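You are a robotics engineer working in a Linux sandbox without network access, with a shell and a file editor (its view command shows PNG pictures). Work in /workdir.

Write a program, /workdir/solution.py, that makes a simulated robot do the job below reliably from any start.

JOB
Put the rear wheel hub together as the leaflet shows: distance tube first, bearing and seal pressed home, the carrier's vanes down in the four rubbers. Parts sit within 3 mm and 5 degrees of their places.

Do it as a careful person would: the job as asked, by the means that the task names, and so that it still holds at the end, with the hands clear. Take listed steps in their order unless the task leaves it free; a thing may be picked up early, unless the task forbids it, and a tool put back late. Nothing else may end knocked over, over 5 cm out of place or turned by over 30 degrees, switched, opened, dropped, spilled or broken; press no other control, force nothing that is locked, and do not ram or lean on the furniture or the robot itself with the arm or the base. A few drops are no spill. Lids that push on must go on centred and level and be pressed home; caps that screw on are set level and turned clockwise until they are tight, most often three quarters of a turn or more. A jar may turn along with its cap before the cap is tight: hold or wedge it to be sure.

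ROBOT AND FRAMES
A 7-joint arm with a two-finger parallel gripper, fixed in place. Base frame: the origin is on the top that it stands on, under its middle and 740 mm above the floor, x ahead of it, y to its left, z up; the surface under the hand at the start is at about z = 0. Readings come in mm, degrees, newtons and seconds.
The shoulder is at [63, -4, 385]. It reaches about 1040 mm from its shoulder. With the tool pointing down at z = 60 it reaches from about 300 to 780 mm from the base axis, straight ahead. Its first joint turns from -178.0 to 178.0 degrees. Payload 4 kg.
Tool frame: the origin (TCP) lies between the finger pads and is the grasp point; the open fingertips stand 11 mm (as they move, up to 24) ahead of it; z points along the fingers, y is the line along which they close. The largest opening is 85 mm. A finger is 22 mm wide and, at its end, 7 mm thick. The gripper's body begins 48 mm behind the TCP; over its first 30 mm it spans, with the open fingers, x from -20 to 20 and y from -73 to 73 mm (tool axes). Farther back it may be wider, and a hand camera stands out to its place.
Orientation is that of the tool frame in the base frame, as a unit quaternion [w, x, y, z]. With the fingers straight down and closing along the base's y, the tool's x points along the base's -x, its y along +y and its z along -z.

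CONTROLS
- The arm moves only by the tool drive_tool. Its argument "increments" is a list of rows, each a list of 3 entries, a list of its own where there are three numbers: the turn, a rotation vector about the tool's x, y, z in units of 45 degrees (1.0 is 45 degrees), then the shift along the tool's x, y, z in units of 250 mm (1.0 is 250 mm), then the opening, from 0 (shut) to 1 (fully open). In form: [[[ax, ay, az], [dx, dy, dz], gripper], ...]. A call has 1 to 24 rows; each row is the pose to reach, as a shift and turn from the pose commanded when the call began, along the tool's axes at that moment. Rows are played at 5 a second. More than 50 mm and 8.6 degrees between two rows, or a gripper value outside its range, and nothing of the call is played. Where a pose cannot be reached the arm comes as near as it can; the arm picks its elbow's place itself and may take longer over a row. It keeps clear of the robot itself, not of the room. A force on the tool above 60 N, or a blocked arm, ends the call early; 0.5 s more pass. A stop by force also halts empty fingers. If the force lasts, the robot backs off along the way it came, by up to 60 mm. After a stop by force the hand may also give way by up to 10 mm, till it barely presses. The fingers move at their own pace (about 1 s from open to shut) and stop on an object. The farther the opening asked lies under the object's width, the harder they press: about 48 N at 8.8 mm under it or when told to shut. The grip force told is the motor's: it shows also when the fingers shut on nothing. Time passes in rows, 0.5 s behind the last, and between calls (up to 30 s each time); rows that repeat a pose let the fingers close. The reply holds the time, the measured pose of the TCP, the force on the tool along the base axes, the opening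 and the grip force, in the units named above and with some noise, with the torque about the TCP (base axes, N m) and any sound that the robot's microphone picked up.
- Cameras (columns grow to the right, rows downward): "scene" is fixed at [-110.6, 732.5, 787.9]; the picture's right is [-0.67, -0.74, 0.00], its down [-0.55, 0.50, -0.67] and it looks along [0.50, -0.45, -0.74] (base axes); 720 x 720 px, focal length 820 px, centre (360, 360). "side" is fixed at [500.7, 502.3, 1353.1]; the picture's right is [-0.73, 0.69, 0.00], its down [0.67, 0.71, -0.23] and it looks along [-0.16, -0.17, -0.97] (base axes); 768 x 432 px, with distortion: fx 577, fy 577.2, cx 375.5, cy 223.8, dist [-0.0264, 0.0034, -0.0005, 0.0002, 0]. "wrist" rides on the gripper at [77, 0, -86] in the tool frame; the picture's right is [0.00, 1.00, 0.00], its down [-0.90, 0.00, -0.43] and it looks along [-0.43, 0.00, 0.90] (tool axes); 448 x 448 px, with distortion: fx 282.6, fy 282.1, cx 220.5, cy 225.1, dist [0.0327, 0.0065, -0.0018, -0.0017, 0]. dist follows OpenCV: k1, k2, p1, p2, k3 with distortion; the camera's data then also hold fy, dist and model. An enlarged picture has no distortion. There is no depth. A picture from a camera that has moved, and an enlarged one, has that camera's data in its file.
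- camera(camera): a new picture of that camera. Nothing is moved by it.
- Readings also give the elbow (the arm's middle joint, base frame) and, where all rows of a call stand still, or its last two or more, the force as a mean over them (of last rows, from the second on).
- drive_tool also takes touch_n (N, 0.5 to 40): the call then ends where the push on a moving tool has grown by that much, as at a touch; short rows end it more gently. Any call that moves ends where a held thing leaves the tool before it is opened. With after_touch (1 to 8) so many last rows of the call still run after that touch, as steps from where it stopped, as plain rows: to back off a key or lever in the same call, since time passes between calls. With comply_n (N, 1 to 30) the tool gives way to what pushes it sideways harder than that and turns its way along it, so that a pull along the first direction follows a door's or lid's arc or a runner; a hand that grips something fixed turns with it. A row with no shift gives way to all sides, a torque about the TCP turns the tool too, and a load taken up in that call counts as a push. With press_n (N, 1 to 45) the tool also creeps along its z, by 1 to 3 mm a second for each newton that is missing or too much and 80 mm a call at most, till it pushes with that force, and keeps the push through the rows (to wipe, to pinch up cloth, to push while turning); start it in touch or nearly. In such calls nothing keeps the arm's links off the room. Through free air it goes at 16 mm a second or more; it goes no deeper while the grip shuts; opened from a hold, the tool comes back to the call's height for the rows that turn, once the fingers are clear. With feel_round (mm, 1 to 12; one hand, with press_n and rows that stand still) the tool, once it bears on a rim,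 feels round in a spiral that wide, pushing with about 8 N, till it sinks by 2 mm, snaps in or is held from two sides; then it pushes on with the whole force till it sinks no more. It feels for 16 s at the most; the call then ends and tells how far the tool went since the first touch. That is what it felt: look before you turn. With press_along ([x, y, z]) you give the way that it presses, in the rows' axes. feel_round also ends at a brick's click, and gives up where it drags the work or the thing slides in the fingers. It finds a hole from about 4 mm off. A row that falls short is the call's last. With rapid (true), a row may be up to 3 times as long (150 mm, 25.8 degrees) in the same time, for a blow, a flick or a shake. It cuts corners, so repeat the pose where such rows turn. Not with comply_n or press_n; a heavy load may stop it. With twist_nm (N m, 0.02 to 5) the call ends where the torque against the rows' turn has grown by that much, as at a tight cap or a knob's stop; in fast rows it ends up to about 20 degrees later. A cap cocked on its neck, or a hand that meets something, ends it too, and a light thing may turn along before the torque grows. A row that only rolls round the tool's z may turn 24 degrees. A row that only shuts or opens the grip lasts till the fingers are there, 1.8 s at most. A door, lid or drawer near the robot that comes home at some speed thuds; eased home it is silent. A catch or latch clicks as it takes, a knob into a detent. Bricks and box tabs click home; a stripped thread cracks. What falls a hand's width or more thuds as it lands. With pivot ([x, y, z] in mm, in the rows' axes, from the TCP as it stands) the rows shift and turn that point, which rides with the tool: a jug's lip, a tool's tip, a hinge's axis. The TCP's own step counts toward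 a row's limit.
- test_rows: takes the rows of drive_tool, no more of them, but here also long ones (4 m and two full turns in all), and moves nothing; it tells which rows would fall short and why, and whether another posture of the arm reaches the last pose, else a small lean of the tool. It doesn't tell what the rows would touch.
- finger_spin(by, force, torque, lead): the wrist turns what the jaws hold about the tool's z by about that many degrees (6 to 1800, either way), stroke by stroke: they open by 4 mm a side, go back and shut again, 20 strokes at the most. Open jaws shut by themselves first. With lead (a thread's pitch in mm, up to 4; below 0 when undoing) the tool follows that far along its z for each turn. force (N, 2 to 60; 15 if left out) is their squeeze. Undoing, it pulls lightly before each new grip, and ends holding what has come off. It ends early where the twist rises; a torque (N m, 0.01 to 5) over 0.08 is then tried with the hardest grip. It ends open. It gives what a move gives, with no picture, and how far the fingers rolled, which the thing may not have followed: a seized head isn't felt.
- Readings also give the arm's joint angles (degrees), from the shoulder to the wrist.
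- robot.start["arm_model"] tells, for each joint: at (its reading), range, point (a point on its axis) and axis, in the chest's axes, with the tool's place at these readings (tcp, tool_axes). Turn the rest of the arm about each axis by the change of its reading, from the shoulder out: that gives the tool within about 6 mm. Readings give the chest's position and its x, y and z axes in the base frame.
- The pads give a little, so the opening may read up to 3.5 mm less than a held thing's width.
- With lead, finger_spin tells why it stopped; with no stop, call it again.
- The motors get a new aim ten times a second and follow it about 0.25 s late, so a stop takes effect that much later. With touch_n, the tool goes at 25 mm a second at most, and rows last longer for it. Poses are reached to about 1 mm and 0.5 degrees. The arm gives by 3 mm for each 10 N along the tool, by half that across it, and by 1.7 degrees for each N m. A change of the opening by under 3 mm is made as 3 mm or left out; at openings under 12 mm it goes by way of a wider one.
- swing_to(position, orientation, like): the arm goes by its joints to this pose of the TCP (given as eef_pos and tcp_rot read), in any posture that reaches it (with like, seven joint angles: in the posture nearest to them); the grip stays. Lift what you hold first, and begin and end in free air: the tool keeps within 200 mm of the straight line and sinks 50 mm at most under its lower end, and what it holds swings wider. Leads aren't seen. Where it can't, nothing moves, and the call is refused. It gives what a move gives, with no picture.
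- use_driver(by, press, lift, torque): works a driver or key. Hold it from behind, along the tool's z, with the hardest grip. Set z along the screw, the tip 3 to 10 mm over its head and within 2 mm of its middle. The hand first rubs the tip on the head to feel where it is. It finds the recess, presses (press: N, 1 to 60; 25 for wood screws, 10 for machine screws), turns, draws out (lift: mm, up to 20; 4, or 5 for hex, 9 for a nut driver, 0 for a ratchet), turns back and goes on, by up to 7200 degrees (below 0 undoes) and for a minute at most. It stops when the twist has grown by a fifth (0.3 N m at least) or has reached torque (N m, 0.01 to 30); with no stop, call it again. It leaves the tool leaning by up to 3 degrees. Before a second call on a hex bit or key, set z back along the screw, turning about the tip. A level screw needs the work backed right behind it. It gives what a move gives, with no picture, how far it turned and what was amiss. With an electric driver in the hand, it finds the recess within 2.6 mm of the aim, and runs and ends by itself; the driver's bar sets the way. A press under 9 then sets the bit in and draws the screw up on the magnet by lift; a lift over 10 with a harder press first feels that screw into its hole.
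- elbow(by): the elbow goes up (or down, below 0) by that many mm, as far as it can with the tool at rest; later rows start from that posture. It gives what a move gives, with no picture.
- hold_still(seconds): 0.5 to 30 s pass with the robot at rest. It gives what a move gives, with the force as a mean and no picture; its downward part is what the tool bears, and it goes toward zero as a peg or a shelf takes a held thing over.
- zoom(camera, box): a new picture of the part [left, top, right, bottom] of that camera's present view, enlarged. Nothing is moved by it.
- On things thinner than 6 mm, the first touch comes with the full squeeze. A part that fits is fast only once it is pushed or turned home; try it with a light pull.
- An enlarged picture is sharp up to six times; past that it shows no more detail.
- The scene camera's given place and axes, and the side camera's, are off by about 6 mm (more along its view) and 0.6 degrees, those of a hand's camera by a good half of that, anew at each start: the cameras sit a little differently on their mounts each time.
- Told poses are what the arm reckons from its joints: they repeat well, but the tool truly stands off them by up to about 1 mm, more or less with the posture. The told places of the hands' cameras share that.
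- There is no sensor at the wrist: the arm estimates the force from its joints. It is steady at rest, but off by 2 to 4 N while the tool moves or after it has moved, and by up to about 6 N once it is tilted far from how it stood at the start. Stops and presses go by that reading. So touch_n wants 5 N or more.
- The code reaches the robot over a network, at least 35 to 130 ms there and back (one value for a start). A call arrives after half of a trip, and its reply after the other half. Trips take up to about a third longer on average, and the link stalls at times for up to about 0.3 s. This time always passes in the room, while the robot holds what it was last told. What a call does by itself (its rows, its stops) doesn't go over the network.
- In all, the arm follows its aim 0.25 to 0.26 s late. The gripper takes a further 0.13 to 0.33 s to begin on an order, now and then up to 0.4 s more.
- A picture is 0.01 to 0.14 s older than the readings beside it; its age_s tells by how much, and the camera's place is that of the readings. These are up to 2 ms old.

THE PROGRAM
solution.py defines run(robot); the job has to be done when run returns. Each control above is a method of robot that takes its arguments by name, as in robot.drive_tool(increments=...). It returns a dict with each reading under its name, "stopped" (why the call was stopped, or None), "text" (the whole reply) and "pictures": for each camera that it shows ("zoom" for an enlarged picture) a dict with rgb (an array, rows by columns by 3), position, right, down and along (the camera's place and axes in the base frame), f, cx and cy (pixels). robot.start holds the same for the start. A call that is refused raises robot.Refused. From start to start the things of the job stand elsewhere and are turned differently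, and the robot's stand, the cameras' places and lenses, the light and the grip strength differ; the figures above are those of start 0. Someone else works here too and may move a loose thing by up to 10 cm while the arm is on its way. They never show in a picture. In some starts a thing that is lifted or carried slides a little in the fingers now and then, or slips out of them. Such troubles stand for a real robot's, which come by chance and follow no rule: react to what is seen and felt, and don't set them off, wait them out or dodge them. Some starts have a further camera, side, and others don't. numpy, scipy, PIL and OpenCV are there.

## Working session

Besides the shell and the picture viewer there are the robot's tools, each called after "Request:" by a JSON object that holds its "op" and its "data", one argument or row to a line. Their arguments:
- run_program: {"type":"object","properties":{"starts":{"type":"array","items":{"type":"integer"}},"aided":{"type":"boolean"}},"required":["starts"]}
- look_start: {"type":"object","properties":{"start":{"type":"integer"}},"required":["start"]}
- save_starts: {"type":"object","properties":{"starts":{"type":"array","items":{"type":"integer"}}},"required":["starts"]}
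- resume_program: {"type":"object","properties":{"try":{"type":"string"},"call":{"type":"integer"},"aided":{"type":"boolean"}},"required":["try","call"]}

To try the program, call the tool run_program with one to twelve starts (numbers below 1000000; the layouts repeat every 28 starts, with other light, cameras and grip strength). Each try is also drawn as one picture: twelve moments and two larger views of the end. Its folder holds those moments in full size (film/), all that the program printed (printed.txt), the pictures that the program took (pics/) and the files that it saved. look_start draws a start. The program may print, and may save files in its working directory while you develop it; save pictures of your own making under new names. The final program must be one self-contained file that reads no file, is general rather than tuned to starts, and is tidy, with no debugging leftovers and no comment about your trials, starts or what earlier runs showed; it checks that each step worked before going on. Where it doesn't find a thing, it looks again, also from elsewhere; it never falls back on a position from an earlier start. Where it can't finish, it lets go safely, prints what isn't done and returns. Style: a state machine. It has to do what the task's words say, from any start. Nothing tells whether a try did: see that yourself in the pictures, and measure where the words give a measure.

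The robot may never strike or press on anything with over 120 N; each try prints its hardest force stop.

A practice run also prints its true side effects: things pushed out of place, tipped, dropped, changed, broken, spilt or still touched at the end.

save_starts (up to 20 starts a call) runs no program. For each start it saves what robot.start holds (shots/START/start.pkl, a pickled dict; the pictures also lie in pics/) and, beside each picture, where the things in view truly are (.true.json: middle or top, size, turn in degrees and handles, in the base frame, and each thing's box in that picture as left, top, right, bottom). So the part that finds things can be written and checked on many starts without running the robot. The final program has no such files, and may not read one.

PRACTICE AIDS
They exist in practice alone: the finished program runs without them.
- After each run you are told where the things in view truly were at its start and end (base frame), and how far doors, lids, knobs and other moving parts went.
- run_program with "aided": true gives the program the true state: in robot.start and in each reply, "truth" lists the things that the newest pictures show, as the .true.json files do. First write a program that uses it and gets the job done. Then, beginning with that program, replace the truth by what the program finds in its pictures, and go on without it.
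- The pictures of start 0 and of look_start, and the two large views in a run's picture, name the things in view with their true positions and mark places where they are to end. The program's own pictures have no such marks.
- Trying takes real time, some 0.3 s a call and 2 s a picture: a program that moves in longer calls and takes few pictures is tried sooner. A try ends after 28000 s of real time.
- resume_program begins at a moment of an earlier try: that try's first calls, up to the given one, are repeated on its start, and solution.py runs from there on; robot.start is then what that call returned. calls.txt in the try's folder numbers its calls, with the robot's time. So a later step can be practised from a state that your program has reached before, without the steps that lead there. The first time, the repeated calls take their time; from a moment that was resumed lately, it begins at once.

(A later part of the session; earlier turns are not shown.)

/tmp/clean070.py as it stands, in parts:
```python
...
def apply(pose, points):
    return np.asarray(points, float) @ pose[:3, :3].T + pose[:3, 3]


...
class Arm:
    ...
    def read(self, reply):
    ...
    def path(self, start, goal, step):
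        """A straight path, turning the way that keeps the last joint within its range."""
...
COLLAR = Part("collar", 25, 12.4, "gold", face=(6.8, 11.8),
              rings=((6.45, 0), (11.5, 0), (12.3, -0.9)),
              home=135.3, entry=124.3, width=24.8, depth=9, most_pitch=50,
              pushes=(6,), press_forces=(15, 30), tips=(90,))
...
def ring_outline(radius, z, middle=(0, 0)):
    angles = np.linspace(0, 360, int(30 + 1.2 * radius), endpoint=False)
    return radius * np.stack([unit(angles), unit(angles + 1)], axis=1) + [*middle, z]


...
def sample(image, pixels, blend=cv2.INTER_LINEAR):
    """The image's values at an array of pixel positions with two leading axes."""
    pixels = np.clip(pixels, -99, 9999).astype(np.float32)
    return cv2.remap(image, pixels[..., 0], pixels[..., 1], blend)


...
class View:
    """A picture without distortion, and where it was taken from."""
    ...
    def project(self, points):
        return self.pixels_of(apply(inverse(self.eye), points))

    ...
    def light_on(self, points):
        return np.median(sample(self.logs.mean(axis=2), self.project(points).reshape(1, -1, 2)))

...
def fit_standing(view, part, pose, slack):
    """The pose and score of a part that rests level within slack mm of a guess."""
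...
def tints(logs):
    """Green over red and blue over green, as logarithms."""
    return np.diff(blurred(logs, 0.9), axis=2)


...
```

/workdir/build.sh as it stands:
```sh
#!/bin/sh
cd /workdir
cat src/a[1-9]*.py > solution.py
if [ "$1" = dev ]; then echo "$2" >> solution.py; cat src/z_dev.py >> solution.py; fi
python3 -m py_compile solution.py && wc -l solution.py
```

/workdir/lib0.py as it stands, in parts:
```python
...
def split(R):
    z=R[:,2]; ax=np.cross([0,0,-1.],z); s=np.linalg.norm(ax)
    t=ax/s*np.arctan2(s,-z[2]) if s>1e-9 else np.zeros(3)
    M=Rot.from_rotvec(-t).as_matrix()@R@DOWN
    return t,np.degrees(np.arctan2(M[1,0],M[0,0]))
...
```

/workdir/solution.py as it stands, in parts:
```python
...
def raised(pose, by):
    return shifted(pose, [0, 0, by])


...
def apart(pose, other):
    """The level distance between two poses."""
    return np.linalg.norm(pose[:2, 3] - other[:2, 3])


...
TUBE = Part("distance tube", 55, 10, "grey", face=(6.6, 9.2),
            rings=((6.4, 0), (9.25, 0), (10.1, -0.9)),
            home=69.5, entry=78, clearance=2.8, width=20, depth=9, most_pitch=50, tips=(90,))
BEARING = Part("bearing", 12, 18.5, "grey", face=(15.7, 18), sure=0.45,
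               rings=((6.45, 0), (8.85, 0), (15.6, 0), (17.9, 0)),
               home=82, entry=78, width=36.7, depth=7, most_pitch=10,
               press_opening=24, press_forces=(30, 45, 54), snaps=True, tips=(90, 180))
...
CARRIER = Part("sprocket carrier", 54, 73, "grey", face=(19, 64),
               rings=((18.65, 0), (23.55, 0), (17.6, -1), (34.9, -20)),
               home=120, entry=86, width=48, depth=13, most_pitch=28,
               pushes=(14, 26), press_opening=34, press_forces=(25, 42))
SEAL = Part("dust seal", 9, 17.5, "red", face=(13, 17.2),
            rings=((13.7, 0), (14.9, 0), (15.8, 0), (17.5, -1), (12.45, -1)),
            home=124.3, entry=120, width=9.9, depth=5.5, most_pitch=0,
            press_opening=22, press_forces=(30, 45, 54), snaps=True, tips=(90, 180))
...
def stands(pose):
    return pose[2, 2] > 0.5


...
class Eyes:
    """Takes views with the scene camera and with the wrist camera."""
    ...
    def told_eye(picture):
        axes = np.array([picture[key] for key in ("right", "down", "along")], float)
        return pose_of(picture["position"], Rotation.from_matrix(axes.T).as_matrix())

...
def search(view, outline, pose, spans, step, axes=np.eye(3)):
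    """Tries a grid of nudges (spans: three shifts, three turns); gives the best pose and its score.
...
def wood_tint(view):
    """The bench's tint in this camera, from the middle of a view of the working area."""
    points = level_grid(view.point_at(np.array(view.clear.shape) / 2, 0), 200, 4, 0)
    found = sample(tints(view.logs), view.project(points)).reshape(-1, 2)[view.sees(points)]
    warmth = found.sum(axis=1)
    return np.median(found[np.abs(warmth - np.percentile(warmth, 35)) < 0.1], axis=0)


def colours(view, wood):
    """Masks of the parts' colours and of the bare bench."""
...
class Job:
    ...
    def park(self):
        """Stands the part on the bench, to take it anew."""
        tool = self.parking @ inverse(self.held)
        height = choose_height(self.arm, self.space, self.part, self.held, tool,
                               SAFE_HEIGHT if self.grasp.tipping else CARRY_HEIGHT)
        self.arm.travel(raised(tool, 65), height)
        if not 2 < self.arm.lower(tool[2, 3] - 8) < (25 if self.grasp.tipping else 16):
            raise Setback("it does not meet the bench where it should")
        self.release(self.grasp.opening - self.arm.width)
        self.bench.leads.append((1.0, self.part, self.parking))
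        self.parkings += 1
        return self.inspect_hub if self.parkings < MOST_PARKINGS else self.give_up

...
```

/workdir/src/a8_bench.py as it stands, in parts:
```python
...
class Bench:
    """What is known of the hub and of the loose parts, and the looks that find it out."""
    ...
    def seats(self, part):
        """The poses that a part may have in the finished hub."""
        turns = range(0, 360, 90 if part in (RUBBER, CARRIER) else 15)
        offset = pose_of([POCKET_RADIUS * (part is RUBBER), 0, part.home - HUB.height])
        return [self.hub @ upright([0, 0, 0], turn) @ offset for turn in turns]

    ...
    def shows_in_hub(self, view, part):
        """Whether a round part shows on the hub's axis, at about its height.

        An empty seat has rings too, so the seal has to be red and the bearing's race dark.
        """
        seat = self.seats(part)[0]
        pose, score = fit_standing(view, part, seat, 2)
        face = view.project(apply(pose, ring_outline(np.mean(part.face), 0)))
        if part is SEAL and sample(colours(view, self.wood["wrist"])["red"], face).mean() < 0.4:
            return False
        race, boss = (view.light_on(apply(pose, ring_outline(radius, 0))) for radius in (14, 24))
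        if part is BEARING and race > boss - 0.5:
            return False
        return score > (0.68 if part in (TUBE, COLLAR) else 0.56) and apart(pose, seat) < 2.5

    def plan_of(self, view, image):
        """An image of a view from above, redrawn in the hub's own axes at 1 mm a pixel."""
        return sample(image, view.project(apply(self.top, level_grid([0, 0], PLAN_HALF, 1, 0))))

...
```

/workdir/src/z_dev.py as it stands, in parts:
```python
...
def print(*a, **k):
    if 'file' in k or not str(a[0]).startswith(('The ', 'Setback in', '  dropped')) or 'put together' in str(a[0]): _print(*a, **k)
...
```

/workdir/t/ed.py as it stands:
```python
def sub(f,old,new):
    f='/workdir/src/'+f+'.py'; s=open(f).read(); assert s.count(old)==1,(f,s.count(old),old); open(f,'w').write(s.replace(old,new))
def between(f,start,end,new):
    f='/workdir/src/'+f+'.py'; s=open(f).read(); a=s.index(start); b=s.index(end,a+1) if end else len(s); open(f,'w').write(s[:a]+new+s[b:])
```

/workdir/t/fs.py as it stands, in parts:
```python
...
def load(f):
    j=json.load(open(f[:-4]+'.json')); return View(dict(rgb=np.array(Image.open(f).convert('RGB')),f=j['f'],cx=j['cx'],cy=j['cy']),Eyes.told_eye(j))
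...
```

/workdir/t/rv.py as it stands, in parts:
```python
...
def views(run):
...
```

```bash
cd /workdir && awk '$1>95 && $1<370' runs/070_start224/log.txt | grep -v "~ ELBOW\|settle\|  grip" | cut -c1-200 | head -120
```

```text
  98.0    travel [254.6 252.8 300.3] y-25.8 l15.1 q [  85   10   21  121   15   51 -100]
  98.0    fit_standing hub [299.  230.2  78. ] y-6.3 l0.0 moved [ 0.1 -0.6  0. ] s0.60 err [-0.  -0.8 -0. ] yaw -96.0 tilt 0 f011
  98.0    turn -6.3 s0.78
  98.0    fit_standing distance tube [300.2 231.3  69.5] y-6.3 l0.0 moved [1.3 1.1 0. ] s0.52 err [158.2  41.3  32. ] yaw 95.0 tilt 90 f012
  98.0    shows_in_hub distance tube False tint 1.00
  98.0    stray (array([228.9, 219.1,  78. ]), np.float64(7.722117957062658), 43.413883209228516) f013 [('tube', array([-157. ,  -40.2,   10. ]), 90)]
  98.0 TAKE_OFF_HUB distance tube call 74
 107.5    travel [228.5 219.2 167.9] y97.5 l0.2 q [ 59  23   8 137  -9  21  55]
 111.6    lower left -0.7 push 2.2 at [229.1 219.4 101.9] off [77.6 46.1] 
 115.5 FIND_PART distance tube call 84
 120.4    travel [201.5 268.2 300.2] y62.2 l0.3 q [ 71   8  10 120  -1  53   2]
 120.4    note wrist [('rubb', 0.73, 294, 81), ('carr', 0.64, 113, 305), ('seal', 0.37, 259, 382)]
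 120.4    note scene [('rubb', 0.82, 292, 76), ('carr', 0.26, 248, 16), ('carr', 0.25, 238, -9)]
 120.4    note wrist [('carr', 0.65, 113, 305), ('seal', 0.44, 259, 383)]
 120.4    note scene [('rubb', 0.91, 497, 260), ('rubb', 0.85, 554, 348), ('coll', 0.83, 583, 138), ('rubb', 0.82, 292, 77), ('rubb', 0.76, 369, 381), ('bear', 0.64, 435, 356)]
 120.4    note wrist [('tube', 0.57, 170, 191)]
 120.4    note scene [('carr', 0.58, 108, 306)]
 120.4    note wrist [('rubb', 0.79, 294, 81), ('seal', 0.44, 259, 383), ('rubb', 0.43, 158, 269)]
 120.4    note scene [('rubb', 0.74, 369, 381), ('seal', 0.65, 261, 389), ('carr', 0.39, 108, 306), ('carr', 0.28, 140, 332)]
 120.4    note wrist [('rubb', 0.76, 294, 81), ('tube', 0.35, 171, 190)]
 120.4    is_foreign False [170.7 191.5] up 2.220446049250313e-16
 133.1    travel [222.6 280.9 299.6] y59.9 l0.3 q [ 69  10  10 117  -2  53   3]
 133.1    note wrist [('carr', 0.53, 113, 306), ('tube', 0.47, 171, 192), ('rubb', 0.32, 294, 81)]
 133.1    blob distance tube [143.8 191.9  10. ] up [1. 0. 0.] s0.59 err [1.8 1.9 0. ] yaw 95.0 tilt 90 f014
 138.8    travel [215.9 174.7 300.1] y166.2 l20.0 q [ 38   9   9 123 -16  64 147]
 138.8    blob distance tube [142.4 190.   10. ] up [1.  0.1 0. ] s0.71 err [0.4 0.  0. ] yaw 95.0 tilt 90 f015
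 138.8 PLAN_GRASP distance tube call 102
 141.2    travel [153.8 190.1 299.9] y-176.2 l19.8 q [ 46   6   1 126 -14  64 148]
 153.1    travel [230.9 241.2 300.2] y-54.9 l14.8 q [  80   12   15  118   11   59 -127]
 153.1    grasp yaw 185 pitch -22 tipping 0 w 20 aside 0 direct 0 t0.0 ahead 0 gaps 11 4 solid 3
 153.1 PLAN_PARKING distance tube call 113
 164.6    travel [221. 169. 300.] y163.1 l20.0 q [ 30   8   3 124 -16  64 145]
 167.2    travel [319.2 185.7 299.9] y113.5 l15.1 q [ 28  10   9 120 -21  53 107]
 167.2    parking [449.  130.2  10. ] up [-0.2  1.   0. ] of 84 strain 3.5 t0.3 gaps 31 23 solid 29
 167.2 APPROACH distance tube call 124
 175.0    travel [151.1 191.2  96.9] y-175.1 l22.0 q [ 41  42  -4 136 -32  22 172]
 181.7    lower left -0.1 push 1.8 at [150.7 190.2  52.8] off [-0.4 -0.6] 
 186.7    lower left 0.5 push 1.5 at [150.8 190.4  28.8] off [-0.3 -0.4] 
 186.7 TAKE distance tube call 136
 189.6 CARRY distance tube call 138
 189.6 PARK distance tube call 138
 189.6    height 160 of 205.0 t0.0
 205.6    travel [448.  138.7  94.2] y-80.1 l21.7 q [  44   48   14  107   16   35 -127]
 209.2    lower left 24.6 push 3.3 at [448.2 138.7  45.4] off [297.1 -52.1] stopped in row 15: the force o
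 209.2 !! SETBACK it does not meet the bench where it should
 209.2 RECOVER distance tube call 145
 210.3 CARRY distance tube call 146
 210.3 PARK distance tube call 146
 210.3    height 120 of 205.0 t0.0
 215.5    travel [447.5 138.4  93.7] y-80.1 l21.7 q [  45   49   16  108   14   34 -126]
 219.1    lower left 24.2 push 3.2 at [447.8 138.2  45. ] off [296.7 -52.6] stopped in row 15: the force o
 219.1 !! SETBACK it does not meet the bench where it should
 219.1 RECOVER distance tube call 152
 220.2 PUT_BACK distance tube call 153
 237.6    travel [153.3 190.2 109. ] y-175.2 l21.5 q [ 37  40  -9 137 -22  22 161]
 237.6 SET_DOWN distance tube call 159
 238.9    lower left 73.9 push -0.6 at [153.5 189.9 101.7] off [ 2.4 -0.9] stopped in row 4: the force on
 241.6 INSPECT_HUB distance tube call 162
 247.3    travel [319.6 185.1 300. ] y113.9 l14.9 q [ 23  10   2 120 -19  53 105]
 247.3    fit_standing hub [298.9 230.5  78. ] y-6.3 l0.0 moved [-0.1  0.4  0. ] s0.60 err [-0.1 -0.5 -0. ] yaw -96.0 tilt 0 f016
 247.3    turn -6.3 s0.78
 247.3 FIND_PART distance tube call 165
 251.5    travel [179.  241.2 300.2] y63.7 l5.1 q [ 86   7  25 122  -3  57   4]
 251.5    note wrist [('rubb', 0.72, 294, 81), ('carr', 0.61, 113, 305)]
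 251.5    note scene [('rubb', 0.82, 291, 75), ('carr', 0.26, 248, 14), ('carr', 0.24, 236, -11)]
 251.5    note wrist [('tube', 0.67, 64, 455), ('carr', 0.63, 111, 305)]
 251.5    note scene [('rubb', 0.91, 497, 260), ('rubb', 0.85, 554, 348), ('coll', 0.83, 583, 138), ('rubb', 0.82, 292, 76), ('rubb', 0.76, 369, 381), ('bear', 0.65, 436, 356)]
 251.5    note wrist []
 251.5    note scene [('carr', 0.59, 108, 306)]
 251.5    note wrist [('rubb', 0.76, 294, 81), ('rubb', 0.31, 144, 257)]
 251.5    note scene [('rubb', 0.74, 369, 381), ('seal', 0.67, 261, 390), ('carr', 0.39, 108, 306), ('carr', 0.29, 138, 328)]
 251.5    note wrist [('rubb', 0.7, 294, 81)]
 251.5    is_foreign True [ 64.5 455.8] up 2.2204460492503136e-16
 263.6    travel [202.4 267.3 299.8] y62.0 l0.2 q [ 84   7  26 121  -4  52   5]
 263.6    note wrist [('rubb', 0.72, 294, 81), ('carr', 0.63, 113, 305), ('seal', 0.36, 259, 382)]
 263.6    note scene [('rubb', 0.82, 291, 75), ('carr', 0.27, 248, 14), ('carr', 0.25, 238, -9)]
 263.6    note wrist [('carr', 0.65, 113, 305), ('seal', 0.44, 259, 383)]
 263.6    note scene [('rubb', 0.91, 497, 260), ('rubb', 0.85, 554, 348), ('coll', 0.82, 583, 138), ('rubb', 0.82, 292, 76), ('rubb', 0.76, 369, 381), ('bear', 0.65, 436, 356)]
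 263.6    note wrist [('tube', 0.56, 168, 192)]
 263.6    note scene [('carr', 0.59, 108, 306)]
 263.6    note wrist [('rubb', 0.77, 294, 81), ('seal', 0.44, 259, 383), ('rubb', 0.44, 157, 268)]
 263.6    note scene [('rubb', 0.74, 369, 381), ('seal', 0.66, 261, 390), ('carr', 0.39, 108, 306), ('carr', 0.29, 140, 332)]
 263.6    note wrist [('rubb', 0.77, 294, 81), ('tube', 0.3, 168, 191)]
 263.6    is_foreign False [168. 193.] up 2.220446049250313e-16
 276.1    travel [219.  281.8 300. ] y60.7 l0.2 q [ 82  10  26 118  -6  53   7]
 276.1    note wrist [('carr', 0.56, 113, 305), ('tube', 0.46, 168, 192), ('rubb', 0.26, 294, 82)]
 276.1    blob distance tube [140.4 193.1  10. ] up [1. 0. 0.] s0.59 err [1.4 2.1 0. ] yaw -87.0 tilt 90 f017
 281.8    travel [213.1 176.9 300.1] y167.3 l20.0 q [ 50   9  22 124 -18  65 150]
 281.8    blob distance tube [139.7 191.   10. ] up [1. 0. 0.] s0.65 err [ 0.7 -0.   0. ] yaw -87.0 tilt 90 f018
 281.8 PLAN_GRASP distance tube call 195
 284.1    travel [151.1 197.4 299.9] y-175.0 l20.2 q [ 58   7  13 126 -16  64 150]
 286.3    travel [297.2 161.8 300. ] y143.9 l15.0 q [ 46  11  30 119 -20  62 139]
 286.3    grasp yaw 180 pitch -22 tipping 0 w 20 aside 0 direct 0 t0.0 ahead 0 gaps 8 6 solid 3
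 286.3 PLAN_PARKING distance tube call 199
 288.2    travel [221.8 167.  300. ] y163.0 l20.1 q [ 48   8  23 124 -18  65 149]
 303.0    travel [255.3 252.4 300. ] y-25.8 l14.8 q [ 88  10  25 120  14  51 -98]
 303.0    parking [498.9 130.5  10. ] up [-0.5  0.9  0. ] of 83 strain 1.7 t0.2 gaps 37 23 solid 56
 303.0 APPROACH distance tube call 214
 319.0    travel [148.5 191.4  97.2] y180.0 l22.1 q [ 34  43 -12 138 -23  18 159]
 323.1    lower left -0.0 push 1.2 at [148.6 191.7  52.9] off [0.1 0.7] 
 329.0    lower left 0.2 push 1.2 at [148.4 190.7  28.5] off [-0.1 -0.3] 
 329.0 TAKE distance tube call 232
 331.9 CARRY distance tube call 234
 331.9 PARK distance tube call 234
 331.9    height 160 of 205.0 t0.0
 347.6    travel [495.  138.2  93.2] y-60.5 l21.9 q [  42   49   15  107   23   28 -113]
 351.1    lower left 26.8 push 2.1 at [495.5 138.6  47.4] off [347.  -52.4] stopped in row 14: the force o
 351.1 !! SETBACK it does not meet the bench where it should
 351.1 RECOVER distance tube call 241
 352.2 CARRY distance tube call 242
 352.2 PARK distance tube call 242
 352.2    height 120 of 205.0 t0.0
 357.4    travel [494.2 138.   93.4] y-60.5 l22.6 q [  43   49   16  107   23   28 -113]
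 360.8    lower left 26.4 push 2.0 at [494.3 137.8  47. ] off [345.8 -53.2] stopped in row 15: the force o
 360.8 !! SETBACK it does not meet the bench where it should
 360.8 RECOVER distance tube call 248
 362.0 PUT_BACK distance tube call 249
```

```bash
cd /workdir && cat > t/seat2.py <<'E'
import glob, pickle, re, cv2, numpy as np, os
exec(open('/tmp/clean070.py').read())
from PIL import Image
rows=[];ims={0:[],1:[]}
for log in sorted(glob.glob('runs/0[4-7]*/log.txt')):
    d=os.path.dirname(log)
    if not os.path.exists(d+'/views.pkl'): continue
    V={v['n']:v for v in pickle.load(open(d+'/views.pkl','rb'))}
    pics=sorted(glob.glob(d+'/pics/*zoom*.png'),key=lambda f:int(os.path.basename(f).split('_')[0]))
    L=open(log).read().split('\n')
    for a,b in zip(L,L[1:]):
        if 'shows_in_hub collar' in b and 'fit_standing' in a:
            v=V[int(a.split()[-1][1:])]
            rgb=np.array(Image.open(pics[v['pic']-3]).convert('RGB'))
            view=View(dict(rgb=rgb,f=v['f'],cx=v['c'][0]+.5,cy=v['c'][1]+.5),v['eye'],v['tool'])
            pose=v['pose']
            T=[t for t in v['truth'] if 'collar' in t['name']]
            there=int(bool(T) and np.linalg.norm(np.array(T[0]['centre'])-pose[:3,3]+[0,0,12.5])<3)
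            s=fit_standing(view,COLLAR,pose,2)[1]
            if s<0.3: continue
            prof=[view.light_on(apply(pose,ring_outline(r,0)))-view.light_on(apply(pose,ring_outline(20,0))) for r in (3,7.5,9,10.5,11.2,12.8)]
            tn=[np.median(sample(tints(view.logs),view.project(apply(pose,ring_outline(r,0)))).reshape(-1,2),axis=0)-np.median(sample(tints(view.logs),view.project(apply(pose,ring_outline(20,0)))).reshape(-1,2),axis=0) for r in (9,11.2)]
            rows.append((there,s,*prof,*tn[0],*tn[1]))
            u=view.project(pose[:3,3]).astype(int); ims[there].append(cv2.resize(rgb[u[1]-60:u[1]+60,u[0]-60:u[0]+60,::-1],(200,200),interpolation=cv2.INTER_CUBIC))
R=np.array(rows); np.set_printoptions(precision=2,suppress=True,linewidth=200)
for t in (0,1):
    A=R[R[:,0]==t,1:]; print(t,len(A)); print(A.min(0)); print(np.median(A,0)); print(A.max(0))
cv2.imwrite('t/a.png',np.vstack([np.hstack(ims[t][::max(len(ims[t])//7,1)][:7]) for t in (0,1)]))
E
python3 t/seat2.py
```

```text
0 35
[ 0.68 -3.15 -1.12 -1.32 -2.53 -2.4  -1.49 -0.06 -0.06 -0.43 -0.27]
[ 0.78 -2.1  -0.51 -0.05 -1.31 -1.37 -1.2  -0.    0.01 -0.14 -0.18]
[ 0.85 -1.32  0.02  0.07 -0.63 -0.74 -0.88  0.02  0.06 -0.06 -0.08]
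1 70
[ 0.91 -3.09 -0.22 -0.25 -0.23 -0.31 -2.39 -0.23 -1.1  -0.25 -1.08]
[ 0.94 -2.49 -0.03 -0.03 -0.03 -0.15 -1.82  0.   -0.29 -0.09 -0.41]
[ 0.97 -1.59  0.06  0.05  0.06 -0.06 -1.38  0.06 -0.   -0.04 -0.13]
```

View /workdir/t/a.png

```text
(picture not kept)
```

```bash
cd /workdir && python3 - <<'E'
exec(open('/workdir/t/ed.py').read())
s=open('src/a8_bench.py').read()
a=s.index('        An empty seat has rings too'); b=s.index('    def plan_of(')
s=s[:a]+'''        An empty seat has rings too, so the colour or the shade has to be right as well.
        """
        seat = self.seats(part)[0]
        pose, score = fit_standing(view, part, seat, 2)
        face = view.project(apply(pose, ring_outline(np.mean(part.face), 0)))
        coloured = sample(colours(view, self.wood["wrist"])[part.colour], face).mean() > 0.4
        inner, race, boss = (view.light_on(apply(pose, ring_outline(radius, 0)))
                             for radius in (10.5, 14, 21))
        right = {BEARING: race < boss - 0.5, SEAL: coloured, COLLAR: coloured or inner > boss - 0.5}
        return (right.get(part, True) and score > (0.68 if part is TUBE else 0.56)
                and apart(pose, seat) < 2.5)

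'''+s[b:]
open('src/a8_bench.py','w').write(s)
sub('a9_job','''< (25 if self.grasp.tipping else 16):''','''< (16 if stands(self.place) else 36):''')
E
./build.sh && cp solution.py /tmp/clean071.py && awk 'length>100{print FILENAME": "FNR}' src/a*.py
cat > t/seat3.py <<'E'
import glob, pickle, re, cv2, numpy as np, os, collections
exec(open('/tmp/clean071.py').read())
from PIL import Image
res=collections.Counter()
P={'bearing':BEARING,'collar':COLLAR,'dust seal':SEAL,'distance tube':TUBE,'sprocket carrier':CARRIER}
for log in sorted(glob.glob('runs/0[4-7]*/log.txt')):
    d=os.path.dirname(log)
    if not os.path.exists(d+'/views.pkl'): continue
    V={v['n']:v for v in pickle.load(open(d+'/views.pkl','rb'))}
    pics=sorted(glob.glob(d+'/pics/*zoom*.png'),key=lambda f:int(os.path.basename(f).split('_')[0]))
    L=open(log).read().split('\n')
    def mk(v): return View(dict(rgb=np.array(Image.open(pics[v['pic']-3]).convert('RGB')),f=v['f'],cx=v['c'][0]+.5,cy=v['c'][1]+.5),v['eye'],v['tool'])
    wood=None
    for a,b in zip(L,L[1:]):
        m=re.search(r'shows_in_hub ([a-z ]+) (True|False)',b)
        if m and 'fit_standing' in a:
            part=P[m.group(1)]; v=V[int(a.split()[-1][1:])]; view=mk(v); pose=v['pose']
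            if wood is None:
                for f in pics[:5]:
                    import json; j=json.load(open(f[:-3]+'json')); j['rgb']=np.array(Image.open(f).convert('RGB'))
                    if j['position'][2]<450 and j['f']>300: wood=wood_tint(View(j,Eyes.told_eye(j))); break
            if wood is None: continue
            T=[t for t in v['truth'] if t['name'].split()[-1]==part.name.split()[-1]]
            there=bool(T) and bool(np.linalg.norm(np.array(T[0]['centre'])-pose[:3,3]+[0,0,part.height/2])<4)
            B=Bench.__new__(Bench); B.hub=raised(pose,78-pose[2,3]); B.wood={'wrist':wood}
            r=bool(B.shows_in_hub(view,part)); res[part.name,there,r]+=1
            if r!=there: print(d,part.name,there,r,b[:8],a[-75:])
for k in sorted(res): print(k,res[k])
E
python3 t/seat3.py; grep -B7 -A2 "fell short of a pose" runs/070_start224/log.txt | cut -c1-260
```

```text
1961 solution.py
('bearing', False, False) 22
('bearing', True, True) 81
('collar', False, False) 29
('collar', True, True) 67
('distance tube', False, False) 11
('distance tube', True, True) 85
('dust seal', False, False) 53
('dust seal', True, True) 61
('sprocket carrier', False, False) 8
('sprocket carrier', True, True) 68
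 881.5 RECOVER rubber call 595
 882.6    grip (0.0,) w 0.0 f 28 
 884.2    grip (6.0,) w 6.0 f 0 
 886.3    ~ SHORT as far as the arm can: row 7 (row 7: joint 6 at its end (1 is at the shoulder); short by 15.0 mm and 1.0 degrees) joints allow a turn about the tool's z of: [190.0, -170.0] chest position: [0.1, -0.1, 384.7] chest axes: [[1.0, 0.0, 0.0], [0.0
 887.0    ~ SHORT as far as the arm can: row 1 (row 1: joint 6 at its end (1 is at the shoulder); short by 10.0 mm and 1.0 degrees) joints allow a turn about the tool's z of: [190.0, -170.0] chest position: [0.1, -0.1, 384.7] chest axes: [[1.0, 0.0, 0.0], [0.0
 887.8    ~ SHORT as far as the arm can: row 1 (row 1: joint 6 at its end (1 is at the shoulder); short by 9.0 mm and 1.0 degrees) joints allow a turn about the tool's z of: [190.0, -170.0] chest position: [0.1, -0.1, 384.7] chest axes: [[1.0, 0.0, 0.0], [0.0,
 888.5    ~ SHORT as far as the arm can: row 1 (row 1: joint 6 at its end (1 is at the shoulder); short by 8.0 mm and 1.0 degrees) joints allow a turn about the tool's z of: [190.0, -170.0] chest position: [0.1, -0.1, 384.7] chest axes: [[1.0, 0.0, 0.0], [0.0,
 888.5 !! SETBACK the arm fell short of a pose
 888.5 RECOVER rubber call 601
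 889.7    grip (6.0,) w 6.0 f 0 
 891.2    grip (12.0,) w 12.0 f 0 
 892.0    ~ SHORT as far as the arm can: row 1 (row 1: joint 6 at its end (1 is at the shoulder); short by 13.0 mm and 1.0 degrees) joints allow a turn about the tool's z of: [190.0, -170.0] chest position: [0.1, -0.1, 384.7] chest axes: [[1.0, 0.0, 0.0], [0.0
 892.7    ~ SHORT as far as the arm can: row 1 (row 1: joint 6 at its end (1 is at the shoulder); short by 10.0 mm and 1.0 degrees) joints allow a turn about the tool's z of: [190.0, -170.0] chest position: [0.1, -0.1, 384.7] chest axes: [[1.0, 0.0, 0.0], [0.0
 893.5    ~ SHORT as far as the arm can: row 1 (row 1: joint 6 at its end (1 is at the shoulder); short by 8.0 mm and 1.0 degrees) joints allow a turn about the tool's z of: [190.0, -170.0] chest position: [0.1, -0.1, 384.7] chest axes: [[1.0, 0.0, 0.0], [0.0,
 894.2    ~ SHORT as far as the arm can: row 1 (row 1: joint 6 at its end (1 is at the shoulder); short by 7.0 mm and 1.0 degrees) joints allow a turn about the tool's z of: [190.0, -170.0] chest position: [0.1, -0.1, 384.7] chest axes: [[1.0, 0.0, 0.0], [0.0,
 894.2 !! SETBACK the arm fell short of a pose
 894.2 RECOVER rubber call 607
 895.4    grip (12.0,) w 12.0 f 0 
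--
1492.7 RECOVER collar call 1038
1493.8    grip (0.0,) w 0.0 f 31 
1495.4    grip (6.0,) w 6.0 f 0 
1497.8    ~ SHORT as far as the arm can: row 9 (row 9: joint 6 at its end (1 is at the shoulder); short by 15.0 mm and 0.0 degrees) joints allow a turn about the tool's z of: [180.0, -180.0] chest position: [0.1, -0.1, 384.7] chest axes: [[1.0, 0.0, 0.0], [0.0
1498.8    ~ SHORT as far as the arm can: row 1 (row 1: joint 6 at its end (1 is at the shoulder); short by 10.0 mm and 0.0 degrees) joints allow a turn about the tool's z of: [180.0, -180.0] chest position: [0.1, -0.1, 384.7] chest axes: [[1.0, 0.0, 0.0], [0.0
1499.5    ~ SHORT as far as the arm can: row 1 (row 1: joint 6 at its end (1 is at the shoulder); short by 9.0 mm and 1.0 degrees) joints allow a turn about the tool's z of: [180.0, -180.0] chest position: [0.1, -0.1, 384.7] chest axes: [[1.0, 0.0, 0.0], [0.0,
1500.5    ~ SHORT as far as the arm can: row 2 (row 2: joint 6 at its end (1 is at the shoulder); short by 11.0 mm and 2.0 degrees) joints allow a turn about the tool's z of: [180.0, -180.0] chest position: [0.1, -0.1, 384.7] chest axes: [[1.0, 0.0, 0.0], [0.0
1500.5 !! SETBACK the arm fell short of a pose
1500.5 RECOVER collar call 1044
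1501.6    grip (6.0,) w 6.0 f 0 
```

```bash
cd /workdir && ./build.sh && cmp solution.py /tmp/clean071.py && python3 /tmp/unused.py; awk 'length>100' solution.py | wc -l
```

```text
1961 solution.py
unused ['__init__', '_']
undefined ['trouble']
0
```

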